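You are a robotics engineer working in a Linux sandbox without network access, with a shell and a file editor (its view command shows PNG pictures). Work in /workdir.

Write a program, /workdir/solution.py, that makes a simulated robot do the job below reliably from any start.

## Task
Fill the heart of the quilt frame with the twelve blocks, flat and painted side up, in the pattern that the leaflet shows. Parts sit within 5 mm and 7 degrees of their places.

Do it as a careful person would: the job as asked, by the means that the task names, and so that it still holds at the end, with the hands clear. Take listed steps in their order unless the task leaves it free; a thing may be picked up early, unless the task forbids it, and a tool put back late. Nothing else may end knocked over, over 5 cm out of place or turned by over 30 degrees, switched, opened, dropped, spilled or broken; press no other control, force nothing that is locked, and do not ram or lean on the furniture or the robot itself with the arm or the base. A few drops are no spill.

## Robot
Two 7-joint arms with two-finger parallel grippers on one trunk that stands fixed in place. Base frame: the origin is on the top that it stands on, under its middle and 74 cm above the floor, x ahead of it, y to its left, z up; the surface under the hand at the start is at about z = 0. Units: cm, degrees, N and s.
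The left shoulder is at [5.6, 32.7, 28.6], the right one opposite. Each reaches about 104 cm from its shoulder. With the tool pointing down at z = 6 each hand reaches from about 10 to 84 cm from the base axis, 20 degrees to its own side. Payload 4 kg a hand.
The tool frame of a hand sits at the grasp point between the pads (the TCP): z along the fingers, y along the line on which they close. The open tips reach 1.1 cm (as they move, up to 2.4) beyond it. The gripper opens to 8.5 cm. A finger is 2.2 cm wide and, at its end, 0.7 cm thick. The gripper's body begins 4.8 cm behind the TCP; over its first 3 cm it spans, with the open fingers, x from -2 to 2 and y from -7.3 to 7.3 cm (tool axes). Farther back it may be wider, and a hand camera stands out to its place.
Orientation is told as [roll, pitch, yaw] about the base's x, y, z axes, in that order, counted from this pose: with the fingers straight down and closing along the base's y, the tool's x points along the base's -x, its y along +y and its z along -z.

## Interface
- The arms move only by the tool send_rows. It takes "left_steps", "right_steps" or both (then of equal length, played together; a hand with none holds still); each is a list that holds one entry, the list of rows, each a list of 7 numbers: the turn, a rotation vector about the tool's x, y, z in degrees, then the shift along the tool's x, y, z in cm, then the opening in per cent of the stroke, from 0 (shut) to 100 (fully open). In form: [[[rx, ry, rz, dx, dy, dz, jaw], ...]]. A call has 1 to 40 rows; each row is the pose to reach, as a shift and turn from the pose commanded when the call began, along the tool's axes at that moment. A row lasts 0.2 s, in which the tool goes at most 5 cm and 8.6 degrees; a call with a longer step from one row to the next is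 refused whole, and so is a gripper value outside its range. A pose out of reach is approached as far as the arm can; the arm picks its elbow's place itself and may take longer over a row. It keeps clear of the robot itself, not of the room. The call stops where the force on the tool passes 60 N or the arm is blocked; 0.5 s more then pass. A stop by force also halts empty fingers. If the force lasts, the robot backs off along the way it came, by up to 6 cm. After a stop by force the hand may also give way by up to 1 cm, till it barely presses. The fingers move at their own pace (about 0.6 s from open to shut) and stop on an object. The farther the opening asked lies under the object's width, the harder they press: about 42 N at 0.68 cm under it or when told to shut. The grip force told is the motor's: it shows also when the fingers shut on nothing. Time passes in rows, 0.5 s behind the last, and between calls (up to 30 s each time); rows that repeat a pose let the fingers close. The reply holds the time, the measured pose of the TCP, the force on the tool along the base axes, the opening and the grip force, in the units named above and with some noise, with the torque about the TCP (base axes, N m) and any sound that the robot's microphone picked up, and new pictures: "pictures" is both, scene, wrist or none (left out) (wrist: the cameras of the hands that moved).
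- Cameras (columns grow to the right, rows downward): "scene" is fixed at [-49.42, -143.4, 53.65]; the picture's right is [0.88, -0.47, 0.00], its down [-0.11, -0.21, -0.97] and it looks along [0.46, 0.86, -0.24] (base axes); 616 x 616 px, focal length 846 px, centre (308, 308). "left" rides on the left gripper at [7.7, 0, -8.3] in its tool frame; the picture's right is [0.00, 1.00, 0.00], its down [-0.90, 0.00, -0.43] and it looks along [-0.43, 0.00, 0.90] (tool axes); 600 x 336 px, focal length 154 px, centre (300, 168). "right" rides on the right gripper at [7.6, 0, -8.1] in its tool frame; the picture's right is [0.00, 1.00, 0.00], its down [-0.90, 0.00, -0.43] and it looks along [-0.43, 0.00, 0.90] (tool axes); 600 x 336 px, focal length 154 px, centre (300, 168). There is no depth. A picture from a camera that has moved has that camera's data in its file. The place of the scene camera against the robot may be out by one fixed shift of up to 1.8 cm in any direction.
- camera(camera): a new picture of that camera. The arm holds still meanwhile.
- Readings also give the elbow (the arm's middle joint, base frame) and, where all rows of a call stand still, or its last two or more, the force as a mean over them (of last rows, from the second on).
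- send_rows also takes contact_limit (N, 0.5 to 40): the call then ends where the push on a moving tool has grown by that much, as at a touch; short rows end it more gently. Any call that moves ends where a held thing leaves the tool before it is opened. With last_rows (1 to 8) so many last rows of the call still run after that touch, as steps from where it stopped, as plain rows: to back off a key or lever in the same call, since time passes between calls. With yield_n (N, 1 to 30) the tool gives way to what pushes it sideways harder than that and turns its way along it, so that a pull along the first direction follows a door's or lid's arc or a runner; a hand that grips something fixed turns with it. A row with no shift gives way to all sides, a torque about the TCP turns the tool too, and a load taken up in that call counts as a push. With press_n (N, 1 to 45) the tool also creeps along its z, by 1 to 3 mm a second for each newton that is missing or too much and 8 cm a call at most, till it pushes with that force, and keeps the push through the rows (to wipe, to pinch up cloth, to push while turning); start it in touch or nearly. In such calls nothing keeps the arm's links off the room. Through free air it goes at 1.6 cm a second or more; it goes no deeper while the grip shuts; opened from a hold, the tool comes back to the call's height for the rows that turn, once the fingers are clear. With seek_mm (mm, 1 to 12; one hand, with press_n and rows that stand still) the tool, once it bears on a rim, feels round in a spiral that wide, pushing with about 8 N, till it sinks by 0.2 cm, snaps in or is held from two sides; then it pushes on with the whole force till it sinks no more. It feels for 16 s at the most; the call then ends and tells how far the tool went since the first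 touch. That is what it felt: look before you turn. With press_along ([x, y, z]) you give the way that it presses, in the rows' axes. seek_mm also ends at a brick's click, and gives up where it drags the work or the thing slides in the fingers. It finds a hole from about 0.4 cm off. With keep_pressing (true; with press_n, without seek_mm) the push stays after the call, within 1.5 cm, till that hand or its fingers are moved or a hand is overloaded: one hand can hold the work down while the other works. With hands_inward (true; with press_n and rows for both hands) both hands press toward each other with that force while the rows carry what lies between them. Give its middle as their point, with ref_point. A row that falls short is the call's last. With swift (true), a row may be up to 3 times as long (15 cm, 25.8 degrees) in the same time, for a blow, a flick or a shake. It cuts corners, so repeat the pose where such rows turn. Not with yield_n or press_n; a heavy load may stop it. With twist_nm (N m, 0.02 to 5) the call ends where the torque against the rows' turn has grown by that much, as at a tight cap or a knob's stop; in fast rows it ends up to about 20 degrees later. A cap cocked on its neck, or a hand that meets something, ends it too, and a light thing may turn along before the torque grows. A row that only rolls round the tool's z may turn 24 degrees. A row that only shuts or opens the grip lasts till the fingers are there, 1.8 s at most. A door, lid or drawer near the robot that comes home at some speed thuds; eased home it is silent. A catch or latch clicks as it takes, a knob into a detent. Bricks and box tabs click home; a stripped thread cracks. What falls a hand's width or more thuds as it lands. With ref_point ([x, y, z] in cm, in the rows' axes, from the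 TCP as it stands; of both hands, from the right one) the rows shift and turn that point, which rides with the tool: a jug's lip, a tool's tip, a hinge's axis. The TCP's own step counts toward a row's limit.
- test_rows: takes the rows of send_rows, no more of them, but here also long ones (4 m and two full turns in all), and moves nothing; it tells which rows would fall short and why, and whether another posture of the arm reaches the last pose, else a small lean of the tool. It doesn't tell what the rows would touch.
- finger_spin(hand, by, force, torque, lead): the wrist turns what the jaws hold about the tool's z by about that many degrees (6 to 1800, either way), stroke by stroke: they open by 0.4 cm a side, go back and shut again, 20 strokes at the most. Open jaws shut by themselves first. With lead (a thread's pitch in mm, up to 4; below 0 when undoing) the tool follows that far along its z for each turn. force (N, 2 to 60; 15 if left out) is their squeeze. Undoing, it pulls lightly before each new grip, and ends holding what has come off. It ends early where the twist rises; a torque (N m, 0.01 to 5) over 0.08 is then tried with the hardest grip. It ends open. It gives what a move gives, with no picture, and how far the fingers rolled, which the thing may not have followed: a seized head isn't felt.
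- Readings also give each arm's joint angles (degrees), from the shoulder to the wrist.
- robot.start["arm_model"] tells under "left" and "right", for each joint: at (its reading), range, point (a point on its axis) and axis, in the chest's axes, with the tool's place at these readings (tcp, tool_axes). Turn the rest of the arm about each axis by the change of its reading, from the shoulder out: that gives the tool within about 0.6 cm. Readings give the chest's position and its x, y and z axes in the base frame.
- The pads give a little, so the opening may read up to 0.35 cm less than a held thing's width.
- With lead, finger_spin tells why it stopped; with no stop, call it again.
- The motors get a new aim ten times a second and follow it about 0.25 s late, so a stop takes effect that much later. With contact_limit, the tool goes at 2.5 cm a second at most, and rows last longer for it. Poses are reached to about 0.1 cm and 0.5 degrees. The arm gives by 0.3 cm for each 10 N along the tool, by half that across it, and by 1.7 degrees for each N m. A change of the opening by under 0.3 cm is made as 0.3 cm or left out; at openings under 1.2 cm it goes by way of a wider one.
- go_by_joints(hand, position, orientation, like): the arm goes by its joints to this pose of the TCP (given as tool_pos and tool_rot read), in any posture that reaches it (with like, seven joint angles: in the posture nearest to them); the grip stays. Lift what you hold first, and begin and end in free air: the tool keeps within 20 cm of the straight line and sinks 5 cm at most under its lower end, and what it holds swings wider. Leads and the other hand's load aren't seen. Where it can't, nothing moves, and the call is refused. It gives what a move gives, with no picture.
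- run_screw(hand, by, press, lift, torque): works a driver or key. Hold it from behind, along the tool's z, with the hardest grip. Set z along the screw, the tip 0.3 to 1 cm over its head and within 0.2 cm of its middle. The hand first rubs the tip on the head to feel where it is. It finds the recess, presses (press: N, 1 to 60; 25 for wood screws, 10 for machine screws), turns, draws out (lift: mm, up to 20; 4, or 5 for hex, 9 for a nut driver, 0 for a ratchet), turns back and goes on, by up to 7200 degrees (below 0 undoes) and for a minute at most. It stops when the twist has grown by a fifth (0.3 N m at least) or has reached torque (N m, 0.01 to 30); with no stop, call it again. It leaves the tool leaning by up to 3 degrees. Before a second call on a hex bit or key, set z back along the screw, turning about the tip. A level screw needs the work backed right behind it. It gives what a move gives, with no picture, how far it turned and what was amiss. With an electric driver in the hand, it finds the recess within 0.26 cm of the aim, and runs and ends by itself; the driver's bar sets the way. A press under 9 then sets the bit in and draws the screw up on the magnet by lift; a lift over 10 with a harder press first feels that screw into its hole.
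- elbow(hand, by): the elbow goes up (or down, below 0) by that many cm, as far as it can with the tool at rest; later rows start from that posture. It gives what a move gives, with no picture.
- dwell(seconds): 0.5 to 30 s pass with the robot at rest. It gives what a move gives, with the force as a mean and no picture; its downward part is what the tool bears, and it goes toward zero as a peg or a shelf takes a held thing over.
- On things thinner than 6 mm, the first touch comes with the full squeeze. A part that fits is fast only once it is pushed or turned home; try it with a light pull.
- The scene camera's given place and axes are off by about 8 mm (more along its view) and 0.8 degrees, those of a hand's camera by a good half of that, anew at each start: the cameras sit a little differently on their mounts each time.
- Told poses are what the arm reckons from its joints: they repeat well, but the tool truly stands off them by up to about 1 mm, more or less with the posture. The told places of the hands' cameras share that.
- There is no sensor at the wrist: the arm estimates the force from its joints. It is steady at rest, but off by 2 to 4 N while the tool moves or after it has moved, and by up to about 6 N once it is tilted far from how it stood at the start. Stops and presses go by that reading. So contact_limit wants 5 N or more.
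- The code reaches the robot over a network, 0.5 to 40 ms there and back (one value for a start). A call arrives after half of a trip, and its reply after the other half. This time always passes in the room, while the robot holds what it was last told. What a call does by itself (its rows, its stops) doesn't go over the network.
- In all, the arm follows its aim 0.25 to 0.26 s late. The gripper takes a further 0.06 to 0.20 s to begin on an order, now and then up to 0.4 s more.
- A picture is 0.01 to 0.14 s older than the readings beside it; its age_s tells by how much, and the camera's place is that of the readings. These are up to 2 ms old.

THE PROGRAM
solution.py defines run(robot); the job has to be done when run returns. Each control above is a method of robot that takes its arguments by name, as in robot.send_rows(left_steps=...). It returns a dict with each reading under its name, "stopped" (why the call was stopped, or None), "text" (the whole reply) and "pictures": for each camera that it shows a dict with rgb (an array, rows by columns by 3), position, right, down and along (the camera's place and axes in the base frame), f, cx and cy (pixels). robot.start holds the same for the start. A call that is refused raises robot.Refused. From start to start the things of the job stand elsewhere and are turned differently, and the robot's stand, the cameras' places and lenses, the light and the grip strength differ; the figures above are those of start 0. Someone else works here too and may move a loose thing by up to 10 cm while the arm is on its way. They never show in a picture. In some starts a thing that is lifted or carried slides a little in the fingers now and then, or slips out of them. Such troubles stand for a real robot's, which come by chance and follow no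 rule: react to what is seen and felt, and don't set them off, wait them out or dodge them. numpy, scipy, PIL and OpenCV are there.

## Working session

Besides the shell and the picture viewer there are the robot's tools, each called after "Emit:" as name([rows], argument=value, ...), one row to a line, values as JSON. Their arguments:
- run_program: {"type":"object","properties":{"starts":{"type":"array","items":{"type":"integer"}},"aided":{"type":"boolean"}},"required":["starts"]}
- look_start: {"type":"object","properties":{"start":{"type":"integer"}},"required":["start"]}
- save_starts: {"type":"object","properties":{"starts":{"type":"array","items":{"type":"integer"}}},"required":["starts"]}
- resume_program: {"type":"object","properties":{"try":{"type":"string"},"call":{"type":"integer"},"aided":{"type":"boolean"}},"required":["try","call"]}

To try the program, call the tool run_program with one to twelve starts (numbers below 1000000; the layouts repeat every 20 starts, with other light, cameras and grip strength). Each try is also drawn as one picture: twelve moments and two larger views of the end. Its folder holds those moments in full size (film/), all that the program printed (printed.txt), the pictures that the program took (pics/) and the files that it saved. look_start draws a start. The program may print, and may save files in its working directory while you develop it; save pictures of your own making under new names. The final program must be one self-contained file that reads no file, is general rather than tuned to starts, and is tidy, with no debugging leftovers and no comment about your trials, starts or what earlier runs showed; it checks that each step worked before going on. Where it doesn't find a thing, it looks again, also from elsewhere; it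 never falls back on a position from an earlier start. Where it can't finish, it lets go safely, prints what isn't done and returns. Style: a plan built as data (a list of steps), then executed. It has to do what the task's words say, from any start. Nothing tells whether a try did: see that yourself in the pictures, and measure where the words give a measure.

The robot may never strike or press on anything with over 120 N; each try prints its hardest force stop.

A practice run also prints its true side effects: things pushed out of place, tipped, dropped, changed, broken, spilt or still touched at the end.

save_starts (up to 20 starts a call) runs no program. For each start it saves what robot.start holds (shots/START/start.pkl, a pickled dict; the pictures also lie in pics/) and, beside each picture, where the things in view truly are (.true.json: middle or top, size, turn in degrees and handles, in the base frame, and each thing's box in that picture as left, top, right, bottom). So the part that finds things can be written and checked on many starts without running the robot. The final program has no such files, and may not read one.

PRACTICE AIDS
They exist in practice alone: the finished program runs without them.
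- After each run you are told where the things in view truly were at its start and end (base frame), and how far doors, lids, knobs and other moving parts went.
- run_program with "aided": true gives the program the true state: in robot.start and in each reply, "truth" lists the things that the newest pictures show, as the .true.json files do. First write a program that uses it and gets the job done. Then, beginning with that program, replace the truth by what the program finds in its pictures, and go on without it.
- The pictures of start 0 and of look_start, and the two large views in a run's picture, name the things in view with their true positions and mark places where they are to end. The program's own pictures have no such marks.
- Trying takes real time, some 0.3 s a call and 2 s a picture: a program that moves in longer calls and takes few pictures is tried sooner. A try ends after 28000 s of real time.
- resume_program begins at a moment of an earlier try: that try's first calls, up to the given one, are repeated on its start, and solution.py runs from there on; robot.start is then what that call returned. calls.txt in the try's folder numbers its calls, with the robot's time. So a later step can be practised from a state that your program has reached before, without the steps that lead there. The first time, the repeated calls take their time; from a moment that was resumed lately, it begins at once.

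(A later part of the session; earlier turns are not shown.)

```bash
cd /workdir && ls && wc -l src/* && cat build.sh && ls runs | tail -30
```

```text
build.sh
mont.py
motion0.py
pics
runs
shots
solution.py
src
start0
tmp
   122 src/a_base.py
   173 src/b_parts.py
   437 src/c_vision.py
   104 src/d_arm.py
   304 src/e_motion.py
   130 src/f_grips.py
   296 src/g_survey.py
   383 src/h_job.py
    31 src/z_dev.py
  1980 total
#!/bin/bash
# dev build: with tracing; "final": without
cd /workdir
if [ "$1" = final ]; then cat src/[a-h]_*.py | grep -v '^ *trace(' > solution.py
else cat src/[a-h]_*.py src/z_dev.py > solution.py; fi
python3 -c "import ast;ast.parse(open('solution.py').read())"
005_start0
006_start14
007_start3
008_start3
009_start0
009_start3
009_start4
010_start11
010_start3
010_start6
010_start9
011_start11
011_start9
012_start11
012_start9
013_start0
013_start11
013_start3
013_start9
014_start21
014_start22
014_start24
014_start25
014_start26
014_start27
014_start28
014_start30
015_start22
015_start24
015_start28
```

```bash
cd /workdir && cat src/a_base.py src/b_parts.py
```

```text
import itertools
from collections import Counter
from contextlib import suppress
from dataclasses import dataclass
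from functools import cached_property

import cv2
import numpy as np
from scipy.ndimage import map_coordinates
from scipy.spatial.distance import cdist
from scipy.spatial.transform import Rotation

# ---------------------------------------------------------------- geometry (cm, degrees, 4 x 4 poses)

DOWN = np.diag([-1.0, 1.0, -1.0, 1.0])


class Trouble(Exception):
    """A step did not work; the message says what was seen or felt."""


class NoWay(Trouble):
    """An arm can't get there; nothing was touched."""


class Slipped(Trouble):
    """A block has left the fingers, about over that spot."""

    def __init__(self, kind, spot):
        super().__init__(f"the {kind.name} block has left the fingers")
        self.kind, self.spot = kind, spot


def unit(vectors):
    return vectors / np.linalg.norm(vectors, axis=-1, keepdims=True)


def pose(x=0.0, y=0.0, z=0.0, roll=0.0, pitch=0.0, yaw=0.0):
    result = np.eye(4)
    result[:3, :3] = Rotation.from_euler("xyz", [roll, pitch, yaw], degrees=True).as_matrix()
    result[:3, 3] = x, y, z
    return result


def numbers(place):
    """The inverse of pose: x, y, z, roll, pitch, yaw."""
    return np.r_[place[:3, 3], Rotation.from_matrix(place[:3, :3]).as_euler("xyz", degrees=True)]


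def lifted(place, by):
    return pose(z=by) @ place


def level(place, z):
    """The same x, y and yaw, lying flat at the level z."""
    x, y, _, _, _, yaw = numbers(place)
    return pose(x, y, z, yaw=yaw)


def slope(place):
    """The angle between a pose's z axis and the vertical."""
    return np.degrees(np.arccos(np.clip(place[2, 2], -1, 1)))


def apart(first, second):
    return np.linalg.norm(first[:2, 3] - second[:2, 3])


def between(first, second):
    """The second pose in the axes of the first."""
    return np.linalg.solve(first, second)


def carried(place, points):
    return points @ place[:3, :3].T + place[:3, 3]


def raised(points, z):
    return np.concatenate([points, np.full((*np.shape(points)[:-1], 1), z)], -1)


def normals_of(outline):
    """The outward normals of the sides of an anticlockwise outline."""
    return unit(np.roll(outline, -1, 0) - outline) @ [[0, -1], [1, 0]]


def grown(outline, by):
    normals = normals_of(outline)
    before = np.roll(normals, 1, 0)
    return outline + by * (normals + before) / (1 + (normals * before).sum(1, keepdims=True))


def separation(outline, other, shifts=np.zeros((1, 2))):
    """The gap between two convex outlines, below zero where they overlap, for each shift of the first."""
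    axes = np.r_[normals_of(other), -normals_of(outline)]
    return ((outline @ axes.T).min(0) - (other @ axes.T).max(0) + shifts @ axes.T).max(1)


def centre_of(outline):
    moments = cv2.moments(outline.astype(np.float32))
    return np.array([moments["m10"], moments["m01"]]) / max(moments["m00"], 1e-6)


def rectangle(half_x, half_y):
    return np.array([(-1, -1), (1, -1), (1, 1), (-1, 1)]) * [half_x, half_y]


def prism(outline, low, high):
    return np.r_[raised(outline, low), raised(outline, high)]


def solve(misses, spread):
    """The parameters, each about its spread or less, that make the misses small; outliers count little."""
    spread = np.array(spread, float)
    values = np.zeros(len(spread))
    for tolerance in (30, 8, 3, 1.5, 1, 1):
        miss = misses(values)
        rates = np.stack([(misses(values + step) - miss) * 1e4 for step in np.eye(len(values)) * 1e-4], 1)
        weighted = rates.T / (1 + (miss / tolerance) ** 2)
        firmness = weighted @ rates + np.diag(spread ** -2)
        values -= np.linalg.solve(firmness, weighted @ miss + values / spread ** 2)
    return values, np.sqrt(np.diag(np.linalg.inv(firmness)))


# ---------------------------------------------------------------- the blocks, the frame and the leaflet's pattern

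GRID = 2.4          # the pattern's unit
PLAY = 0.06         # blocks are this much smaller than the pattern at each side, the recess is as much larger
THICK = 1.8         # of a block
RIM, FLOOR = 3.5, 2.65
# The leaflet's steps, as corners on the grid from the heart's tip; a piece off the middle line has a mirror image.
LEAFLET_STEPS = [
    ("pink", "long wedge", [(0, 0), (4, 4), (2, 4), (0, 2)]),
    ("red", "square", [(0, 2), (1, 3), (0, 4), (-1, 3)]),
    ("white", "square", [(0, 4), (1, 3), (2, 4), (1, 5)]),
    ("red", "square", [(0, 4), (1, 5), (0, 6), (-1, 5)]),
    ("teal", "wide slant", [(2, 4), (4, 4), (2, 6), (0, 6)]),
    ("red", "short wedge", [(4, 4), (4, 6), (3, 7), (2, 6)]),
    ("pink", "slim slant", [(0, 6), (2, 6), (3, 7), (1, 7)]),
]


def in_frame(corners):
    return (np.array(corners, float) - [0, 3.5]) * GRID


HEART = grown(in_frame([(0, 0), (4, 4), (4, 6), (3, 7), (1, 7), (0, 6), (-1, 7), (-3, 7), (-4, 6), (-4, 4)]), PLAY)
BORDER = rectangle(12, 11)


def sides_of(outline, z=0.0):
    return raised(np.stack([outline, np.roll(outline, -1, 0)], 1), z)


def turned_to(outline, eye):
    """Which sides of the outline have the eye on their outer side."""
    return ((eye[:2] - outline) * normals_of(outline)).sum(1) > 0


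@dataclass(eq=False)
class Kind:
    """A kind of block. Its origin is on the painted face, midway between the two long sides, which run along x."""
    name: str
    colour: str
    outline: np.ndarray

    @property
    def width(self):
        return np.ptp(self.outline[:, 1])

    @property
    def radius(self):
        return np.linalg.norm(self.outline, axis=1).max()

    @cached_property
    def turns(self):
        """The turns that leave it looking the same."""
        return [turn for turn in (pose(yaw=yaw) for yaw in (0, 90, 180, 270)) if self.has(self.lying(turn))]

    @property
    def corners(self):
        return prism(self.outline, -THICK, 0)

    @cached_property
    def skin(self):
        """Points all over the block, a little under its surface."""
        outline = grown(self.outline, -0.15)
        rings = [np.linspace(a, b, int(np.linalg.norm(b - a) / 0.6) + 1, endpoint=False) for a, b in zip(outline, np.roll(outline, -1, 0))]
        ring = np.concatenate(rings)
        faces = np.r_[ring, ring[::2] * 0.65, ring[::4] * 0.3]
        return np.r_[prism(faces, -THICK, 0), raised(ring, -THICK / 2)]

    @cached_property
    def faces(self):
        """The corners of its faces, anticlockwise from outside."""
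        a, b, c, d = raised(self.outline, 0)
        down = np.array([0, 0, -THICK])
        sides = [(q, p, p + down, q + down) for p, q in ((a, b), (b, c), (c, d), (d, a))]
        return np.array([(a, b, c, d), (d + down, c + down, b + down, a + down), *sides])

    @cached_property
    def patches(self):
        """Its surface in small patches: their middles, their outward normals and their areas."""
        middles, spans = [], []
        for a, b, c, d in self.faces:
            counts = int(max(np.linalg.norm(b - a), np.linalg.norm(c - d)) / 0.6), int(np.linalg.norm(d - a) / 0.6)
            nodes = np.linspace(np.linspace(a, b, counts[0] + 1), np.linspace(d, c, counts[0] + 1), counts[1] + 1)
            middles += list(((nodes[1:, 1:] + nodes[:-1, :-1]) / 2).reshape(-1, 3))
            spans += list(np.cross(nodes[1:, 1:] - nodes[:-1, :-1], nodes[1:, :-1] - nodes[:-1, 1:]).reshape(-1, 3) / 2)
        return np.array(middles), unit(np.array(spans)), np.linalg.norm(spans, axis=1)

    @cached_property
    def borders(self):
        """The borders of its faces in short pieces: their middles, their faces' outward normals and their lengths."""
        pieces = []
        for face in self.faces:
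            normal = unit(np.cross(face[1] - face[0], face[3] - face[0]))
            for a, b in zip(face, np.roll(face, -1, 0)):
                length = np.linalg.norm(b - a)
                count = round(length / 0.6)
                pieces += [(a + (b - a) * (i + 0.5) / count, normal, length / count) for i in range(count)]
        return tuple(map(np.array, zip(*pieces)))

    @cached_property
    def middle(self):
        return np.r_[centre_of(self.outline), -THICK / 2]

    def top(self, place):
        """The point of its surface that is straight above its middle."""
        normals, up = self.patches[1], place[2, :3]
        depths = ((self.corners - self.middle) @ normals.T).max(0)
        return carried(place, self.middle + up / (normals @ up / depths).max())

    def has(self, outline):
        return cdist(outline, self.outline).min(1).max() < 0.01

    def like(self, place, other):
        """The pose that looks the same as the place and is turned most like the other."""
        return max((place @ turn for turn in self.turns), key=lambda same: np.trace(between(same, other)))

    def lowest(self, place):
        return carried(place, self.corners)[:, 2].min()

    def lying(self, place):
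        return carried(place, raised(self.outline, 0))[:, :2]

    def edges(self, eye):
        return sides_of(self.outline)


class FrameShape:
    """The frame. Its origin is under its middle, and the heart's tip points along -y."""
    corners = prism(BORDER, 0, RIM)
    turns = [np.eye(4)]

    @staticmethod
    def edges(eye):
        """Its clear edges: the border against the table, and the bare floor against the wall or the rim."""
        heart = sides_of(HEART, RIM)
        heart[~turned_to(HEART, eye), :, 2] = FLOOR
        return np.r_[sides_of(BORDER, RIM)[~turned_to(BORDER, eye)], heart]


@dataclass(eq=False)
class Slot:
    name: str
    kind: Kind
    place: np.ndarray       # in the frame

    def holds(self, place):
        """Whether a block that lies flat at that place in the frame is well within the task's bounds."""
        return apart(place, self.place) < 0.4 and abs(numbers(between(self.place, place))[5]) < 4.5


def slots_of_pattern():
    slots = []
    for colour, name, corners in LEAFLET_STEPS:
        right = in_frame(corners)
        halves = {"middle": right} if right[:, 0].min() < 0 else {"right": right, "left": right[::-1] * [-1, 1]}
        for half, outline in halves.items():
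            sides = np.roll(outline, -1, 0) - outline
            along = sides[np.argmax(np.linalg.norm(sides, axis=1))]
            turn = pose(yaw=np.degrees(np.arctan2(along[1], along[0])))
            outline = outline @ turn[:2, :2]
            middle = np.array([np.median(outline[:, 0]), outline[:, 1].mean()])
            outline = grown(outline - middle, -PLAY)
            known = [slot.kind for slot in slots if slot.kind.colour == colour and slot.kind.has(outline)]
            kind = known[0] if known else Kind(f"{colour} {name}", colour, outline)
            slots.append(Slot(f"{half} {colour} {name}", kind, turn @ pose(*middle, FLOOR + THICK)))
    return slots


SLOTS = slots_of_pattern()
KINDS = list(dict.fromkeys(slot.kind for slot in SLOTS))
FRAME = FrameShape()
```

```bash
cd /workdir && cat src/h_job.py
```

```text
# ---------------------------------------------------------------- the job

ROUNDS = 30         # of work on one slot
SETBACKS = 7        # that are borne on one slot
SQUEEZE = 1.0       # the fingers are told to shut this far under a block's width


class Job:
    """The handling of the blocks."""

    def __init__(self, robot):
        self.room = Room()
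        left, right = self.arms = [Arm(robot, side, self.room) for side in ("left", "right")]
        left.other, right.other = right, left
        self.survey = Survey(self.room, self.arms)
        self.setbacks, self.easings = 0, Counter()

    # -------- taking and putting

    def pick(self, arm, grip, place):
        """From over a block, take it and lift it."""
        kind, low = grip.kind, grip.low(place)
        stopped = arm.steer(low @ pose(z=-1.5)) or arm.steer(low, step=0.3, contact_limit=8)
        if not stopped:
            arm.set_opening(grip.width - SQUEEZE)
        width = arm.opening
        trace("gripped", width, numbers(between(low, arm.tool)))
        if stopped or abs(width - grip.width) > 0.3:
            self.survey.strays.append(Stray(kind, place[:2, 3]))
            self.let_go(arm, grip.width + SPARE)
            raise Trouble(stopped or f"the fingers shut to {width} cm on the {kind.name} block")
        # A square is counted so that its x axis runs between the fingers, like that of the others.
        turn = max(kind.turns, key=lambda turn: abs((turn @ grip.place)[1, 1]))
        arm.load = Grip(kind, turn @ grip.place, grip.width, grip.cost)
        arm.rise()

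    def fetch(self, block, move):
        """Take a loose block over the move's target; tell whether it lay as the move expected."""
        arm, grip = move.arm, move.grip
        trace("fetch", grip.kind.name, arm.side, "lean %.0f" % slope(grip.place @ DOWN), "cost %.0f" % move.cost, move.over_source.round(), move.over_target.round())
        arm.set_opening(grip.width + SPARE)
        arm.travel(move.over_source)
        block = self.survey.look_again(arm, block)
        if block is None or not grip.fits(block.place, self.survey.relief(block)):
            return False
        self.survey.loose.remove(block)
        self.pick(arm, grip, block.place)
        arm.travel(move.over_target)
        return True

    @staticmethod
    def let_go(arm, opening):
        """Open the fingers and draw them back."""
        arm.load = None
        arm.set_opening(opening)
        arm.steer(arm.aim @ pose(z=-1.8), step=0.6)

    def set_down(self, arm, target):
        """From over a target on the table, put the block in the fingers there."""
        grip = arm.load
        arm.steer(lifted(grip.low(target), 0.04), step=0.3, contact_limit=6)
        place = grip.block(arm.tool)
        trace("set down", grip.kind.name, numbers(place))
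        self.let_go(arm, grip.width + SPARE)
        if slope(place) < 3 and place[2, 3] < THICK + 0.3:
            self.survey.loose.append(Block(grip.kind, level(place, THICK)))
        else:
            self.survey.strays.append(Stray(grip.kind, place[:2, 3]))
        arm.rise()

    def places_on_table(self, kind, near, count):
        spots = self.survey.free_spots(kind.radius + 1.5, near[:2, 3], count)
        return [pose(*spot, yaw=yaw) for spot in spots for yaw in range(0, 360, 45)]

    def put_away(self, arm):
        """Put the block in the fingers on a free spot of the table."""
        grip = arm.load
        block = grip.block(arm.tool)
        upright = pose() if slope(block) < 30 else pose(*-block[:3, 3]) @ block
        targets = [place @ lifted(upright, -grip.kind.lowest(upright)) for place in self.places_on_table(grip.kind, block, 6)]
        which, joints, costs = arm.options([grip.high(target) for target in targets], [grip.low(target) for target in targets])
        for i in np.argsort(costs + 0.5 * effort(joints, arm.joints))[:48:6]:
            with suppress(NoWay):
                arm.travel(joints[i])
                return self.set_down(arm, targets[which[i]])
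        raise NoWay(f"there is no free spot for the {grip.kind.name} block")

    # -------- sliding with the fingertips

    def hover_to_slide(self, tops, shifts):
        """Take a hand over a block, ready for the first of the shifts that one can make: the arm, its touch and the shift.

        The first of the points on the block's top is over its middle; the others serve only for pulling.
        """
        tools = [pose(pitch=lean, yaw=yaw) @ DOWN for yaw in range(0, 360, 15) for lean in (0, 12, -12, 25, -25, 40, 55, 65)]
        touches = np.array([touching(top, tool) for top in tops for tool in tools])
        highs, offsets = lifted(touches, max(CRUISE + 1.5 - tops[0][2], 2)), np.repeat(tops - tops[0], len(tools), 0)
        awkward = 600 * (1 + touches[:, 2, 2]) + 20 * np.linalg.norm(offsets, axis=1)
        usable = [(arm, np.unique(arm.options(highs, touches)[0])) for arm in self.arms]
        for shift in shifts:
            moved, choices = shift @ touches, []
            pulling = (offsets * unit((moved - touches)[:, :3, 3])).sum(1) >= 0.7 * np.linalg.norm(offsets, axis=1)
            for arm, some in usable:
                some = some[pulling[some]]
                which, joints, costs = arm.options(highs[some], touches[some], (touches + moved)[some] / 2, moved[some])
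                choices += zip(costs + 0.3 * effort(joints, arm.joints) + awkward[some[which]], itertools.repeat(arm), joints, some[which])
            for _, arm, joints, which in sorted(choices, key=lambda choice: choice[0])[:30:6]:
                with suppress(NoWay):
                    arm.set_opening(0)
                    arm.travel(joints)
                    trace("slide", arm.side, tops[0], offsets[which], (moved - touches)[which, :3, 3], "lean %.0f" % slope(touches[which] @ DOWN), joints.round())
                    return arm, touches[which], shift
        raise NoWay("no hand gets at the block")

    @staticmethod
    def press(arm, touch):
        """Lower the shut fingertips on a block; tell how much higher than expected they meet it."""
        arm.set_opening(0)
        stopped = arm.steer(lifted(touch, 1.0), step=0.5, contact_limit=8) or arm.steer(lifted(touch, -0.12), step=0.12, contact_limit=8)
        trace("press %.2f" % (arm.tool[2, 3] - touch[2, 3]), bool(stopped))
        return arm.tool[2, 3] - touch[2, 3] if stopped else 0.0

    def slide(self, arm, touch, shift):
        """Move a block along under the fingertips."""
        pressing = lifted(touch, self.press(arm, touch) - 0.35)
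        arm.steer(pressing, step=0.15)
        arm.steer(shift @ pressing, step=0.4, contact_limit=20)
        trace("slid", (arm.tool - touch)[:3, 3])
        arm.steer(lifted(arm.aim, 1.5), step=0.75)

    def shifts_into_the_open(self, kind, place, relief):
        """The straight ways to slide a block, first those after which a hand takes it most easily."""
        columns = np.concatenate([arm.chain.column for arm in self.arms])
        points, top = carried(place, kind.skin), kind.top(place)

        def openness(points):
            return np.minimum(self.room.distance(points), ball_distance(points, columns))

        def overlap(points):
            return np.maximum(relief.level(points) - points[..., 2] - 0.25, 0).mean(-1).max()

        def ease(place):
            if slope(place) > 10:
                grips = any_grips_of(kind, place, relief)[::3]
            else:
                grips = [grip for grip in grips_of(kind, (0, 20, -20, 42)) if grip.fits(place, relief)]
            ways = [arm.options([grip.high(place) for grip in grips], [grip.low(place) for grip in grips]) for arm in self.arms]
            return min([700] + [grips[i].cost + cost for which, _, costs in ways for i, cost in zip(which, costs)])

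        scored = []
        for way, length in itertools.product(raised(COMPASS[::5], 0), (1.5, 4, 8, 14)):
            swept = points + np.linspace(0.5, length, 12)[:, None, None] * way
            if (overlap(swept) <= overlap(points) + 0.002 and openness(swept).min() > min(openness(points).min(), 1) - 0.1
                    and self.room.on_table(swept).all()):
                shift = pose(*length * way)
                scored.append((ease(shift @ place) - 8 * min(openness(top[None] + length * way + [0, 0, 9])[0], 14) + 3 * length, shift))
        return [shift for _, shift in sorted(scored, key=lambda entry: entry[0])]

    def draw_out(self, block):
        """Slide a loose block that the fingers can't get around into the open."""
        kind, place = block.kind, block.place
        ends = [raised(kind.middle[:2] * 0.35 + corner * 0.65, 0) for corner in kind.outline if abs(corner[0]) > 3]
        shifts = self.shifts_into_the_open(kind, place, self.survey.relief(block))
        arm, touch, shift = self.hover_to_slide(np.array([kind.top(place), *(carried(place, end) for end in ends)]), shifts)
        self.slide(arm, touch, shift)
        self.survey.loose.remove(block)
        self.survey.strays.append(Stray(kind, (shift @ place)[:2, 3]))

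    # -------- laying

    @staticmethod
    def measure_load(arm, view):
        """See that the block sits in the fingers as it was taken, and take up what little it is off."""
        grip = arm.load
        seen = fit(view, grip.kind, grip.block(arm.tool), (0.025, 0.02, 0.05, 0.1, 0.5, 0.3), view.hidden(margin=3))
        trace("load", numbers(between(grip.block(arm.tool), seen.place)), "agree %.2f" % seen.agreement, seen.edges.sought)
        if seen.agreement < 0.6:
            raise Trouble(f"the {grip.kind.name} block has slid in the fingers")
        grip.place = between(seen.place, arm.tool)

    def insert(self, arm, slot):
        """From over its slot, lower the block in the fingers beside the laid ones, push it up to them and sink it."""
        kind, grip, survey = slot.kind, arm.load, self.survey
        for eagerness in (1, 1.4, 0.6):
            view = arm.look()
            if (frame := survey.sight_frame(view)) is None:
                survey.find_frame_again()
                raise Trouble("the frame is not where it was")
            self.measure_load(arm, view)
            survey.check_laid(view, frame)
            if survey.strays:
                raise Trouble("a block in the frame lies amiss")
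            turn = between(frame @ slot.place, kind.like(frame @ slot.place, grip.block(arm.tool)))
            first, second, last = (frame @ place @ turn for place in (
                *way_in(slot, [other.kind.lying(place) for other, place in survey.laid.items()], eagerness), slot.place))
            if not arm.reaches(grip.low(last)):
                raise Trouble(f"the hand can't lay the {kind.name} block from here")
            deep = all(grip.fits(place, survey.relief()) for place in (second, last))
            height = 0.04 if deep else min(grip.bite + 0.08, RIM - FLOOR - 0.1)
            over_rim = RIM - FLOOR + 0.3
            arm.steer(grip.low(lifted(first, THICK + 0.4)), step=0.5)
            stopped = arm.steer(grip.low(lifted(first, over_rim)), step=0.25, contact_limit=7)
            if not stopped:
                arm.steer(grip.low(lifted(second, over_rim)), step=0.15, contact_limit=7)
                stopped = arm.steer(grip.low(lifted(second, height)), step=0.15, contact_limit=7)
            trace("insert", slot.name, "bite %.2f height %.2f" % (grip.bite, height), "miss", numbers(between(lifted(second, height), grip.block(arm.tool))), stopped)
            if not stopped or grip.block(arm.tool)[2, 3] < last[2, 3] + height + 0.05:
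                break
            arm.rise()
        else:
            raise Trouble(f"the {slot.name} block meets something on its way in")
        if deep:
            arm.steer(grip.low(lifted(last, height)), step=0.1, contact_limit=7)
        place = level(between(frame, grip.block(arm.tool) @ np.linalg.inv(turn)), FLOOR + THICK)
        survey.laid[slot] = place
        self.let_go(arm, grip.width + 0.6)
        self.press_home(arm, slot, frame @ place)

    def press_home(self, arm, slot, place):
        """Press on a block in its slot, and feel and see whether it lies flat there."""
        high = self.press(arm, touching(slot.kind.top(place), arm.aim))
        arm.rise(2)
        arm.set_opening(slot.kind.width + SPARE)
        if high > 0.22:
            return self.survey.distrust(slot)
        view = arm.look()
        if (frame := self.survey.sight_frame(view)) is None:
            return self.survey.find_frame_again()
        self.survey.check_laid(view, frame)

    def easiest(self, moves):
        """The easiest of the moves for which the way is free; after each setback, another one."""
        moves = sorted(moves, key=lambda move: move.cost)[:12]
        skipped = self.setbacks % max(len(moves), 1)
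        return next((move for move in moves[skipped:] + moves[:skipped] if move.has_way()), None)

    def moves_into(self, slot, source, relief):
        grips = [grip for grip in grips_of(slot.kind, LAYING_TILTS) if grip.fits(source, relief)]
        return moves_of(self.arms, grips, source, [self.room.frame @ slot.place @ turn for turn in slot.kind.turns])

    def staging_move(self, block, slot, most):
        """A move to a free spot, from which the block gets to its slot at no more than that cost; or None."""
        relief = self.survey.relief(block)
        grips = [grip for grip in grips_of(block.kind) if grip.fits(block.place, relief)]
        targets = [lifted(place, THICK) for place in self.places_on_table(block.kind, block.place, 4)]
        best = {}
        for move in moves_of(self.arms, grips, block.place, targets):
            best.setdefault(id(move.target), move)
        moves = []
        for move in list(best.values())[:16]:
            onward = self.moves_into(slot, move.target, relief)
            if onward and onward[0].cost < most:
                move.cost += onward[0].cost
                moves.append(move)
        return self.easiest(moves)

    def advance(self, slot):
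        """Bring a block into the slot, or else to where it can be taken there from."""
        blocks = self.survey.find(slot.kind)
        sources = {move: block for block in blocks for move in self.moves_into(slot, block.place, self.survey.relief(block))}
        move = self.easiest(sources)
        block = sources.get(move, blocks[self.setbacks % len(blocks)])
        if (not move or move.cost > 220) and (staging := self.staging_move(block, slot, move.cost - 80 if move else np.inf)):
            if self.fetch(block, staging):
                self.set_down(staging.arm, staging.target)
        elif not move:
            self.draw_out(block)
        elif self.fetch(block, move):
            self.insert(move.arm, slot)

    # -------- putting right

    def retrieve(self, stray):
        """Bring a stray one stage nearer to lying flat, in its slot or on the table."""
        kind, survey = stray.kind, self.survey
        place = survey.locate(stray)
        trace("stray", kind.name, stray.spot, None if place is None else numbers(place))
        if place is None:
            survey.lost += [stray] * survey.lacks(kind)
            return survey.strays.remove(stray)
        stray.spot = kind.top(place)[:2]
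        for slot in (slot for slot in SLOTS if slot.kind is kind and slot not in survey.laid):
            goal = kind.like(self.room.frame @ slot.place, place)
            if self.easings[slot] < 3 and apart(place, goal) < 2 and np.trace(between(goal, place)) > 3.85 and place[2, 3] < goal[2, 3] + 1.2:
                self.easings[slot] += 1
                return self.ease_in(stray, slot, place, goal)
        relief = survey.relief()
        stands = [(spot @ attitude, cost) for spot in self.places_on_table(kind, place, 2)[::2] for attitude, cost in attitudes_of(kind)]
        move = self.easiest(moves_of(self.arms, any_grips_of(kind, place, relief), place,
                                     [lifted(stand, Room.CLUTTER) for stand, _ in stands], [cost for _, cost in stands]))
        if not move:
            return self.slide(*self.hover_to_slide(kind.top(place)[None], self.shifts_into_the_open(kind, place, relief)))
        trace("retrieve", move.arm.side, "width", move.grip.width, "lean %.0f" % slope(move.grip.low(place) @ DOWN), "to", numbers(move.target), "cost %.0f" % move.cost)
        move.arm.set_opening(move.grip.width + SPARE)
        move.arm.travel(move.over_source)
        survey.strays.remove(stray)
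        self.pick(move.arm, move.grip, place)
        move.arm.travel(move.over_target)
        self.set_down(move.arm, lifted(move.target, -Room.CLUTTER))

    def ease_in(self, stray, slot, place, goal):
        """Slide a block that lies partly in its slot home, a little farther where it hangs on an edge."""
        kind = slot.kind
        downhill = unit(place[:2, 2]) * 0.2 if slope(place) > 2 else (0, 0)
        shift = pose(*downhill) @ level(goal, 0) @ np.linalg.inv(level(place @ pose(z=-THICK), 0))
        arm, touch, shift = self.hover_to_slide(kind.top(place)[None], [shift])
        self.slide(arm, touch, shift)
        self.survey.strays.remove(stray)
        self.survey.laid[slot] = slot.place
        self.press_home(arm, slot, goal)

    # -------- the steps of the plan

    def lay(self, slot):
        """Fill a slot, and put right whatever goes wrong on the way."""
        self.setbacks, self.easings = 0, Counter()
        for _ in range(ROUNDS):
            holding = [arm for arm in self.arms if arm.load]
            empty = [due for due in SLOTS[:SLOTS.index(slot) + 1] if due not in self.survey.laid]
            try:
                if holding:
                    self.put_away(holding[0])
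                elif self.survey.strays:
                    self.retrieve(self.survey.strays[-1])
                elif empty:
                    self.advance(empty[0])
                else:
                    return
            except Slipped as slip:
                trace("SLIPPED", slip, slip.spot)
                self.survey.strays.append(Stray(slip.kind, slip.spot))
            except Trouble as trouble:
                trace("TROUBLE", trouble)
                self.survey.recall_lost()
                self.setbacks += 1
                if self.setbacks > SETBACKS:
                    raise
        raise Trouble("it doesn't come to lie in its slot")

    def check_pattern(self):
        for _ in range(3):
            if self.survey.inspect():
                return
            self.lay(SLOTS[-1])
        raise Trouble("not all blocks are seen to lie in their slots")

    def clear_hands(self):
        """Put down whatever the hands hold, and take them away from the work."""
        for arm in self.arms:
            with suppress(Trouble):
                if arm.load:
                    self.put_away(arm)
            with suppress(Trouble):
                if arm.load:
                    self.set_down(arm, level(arm.load.block(arm.tool), THICK))
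            arm.rise(3)
        for arm in self.arms:
            with suppress(NoWay):
                arm.go_home()


def run(robot):
    job = Job(robot)
    survey, (left, right) = job.survey, job.arms
    plan = [("size up the room", survey.size_up_room),
            ("calibrate the right camera", survey.calibrate_camera, right),
            ("calibrate the left camera", survey.calibrate_camera, left),
            ("find the frame and the blocks", survey.take_stock),
            *[(f"lay the {slot.name} block", job.lay, slot) for slot in SLOTS],
            ("check the pattern", job.check_pattern),
            ("take the hands away", job.clear_hands)]
    for done, (name, step, *arguments) in enumerate(plan):
        try:
            step(*arguments)
        except Trouble as trouble:
            print(f"Could not {name}: {trouble}.")
            print("Not done: " + "; ".join(name for name, *_ in plan[done:-1]) + ".")
            with suppress(Trouble):
                job.clear_hands()
            return
    print("All twelve blocks lie in the heart.")
```

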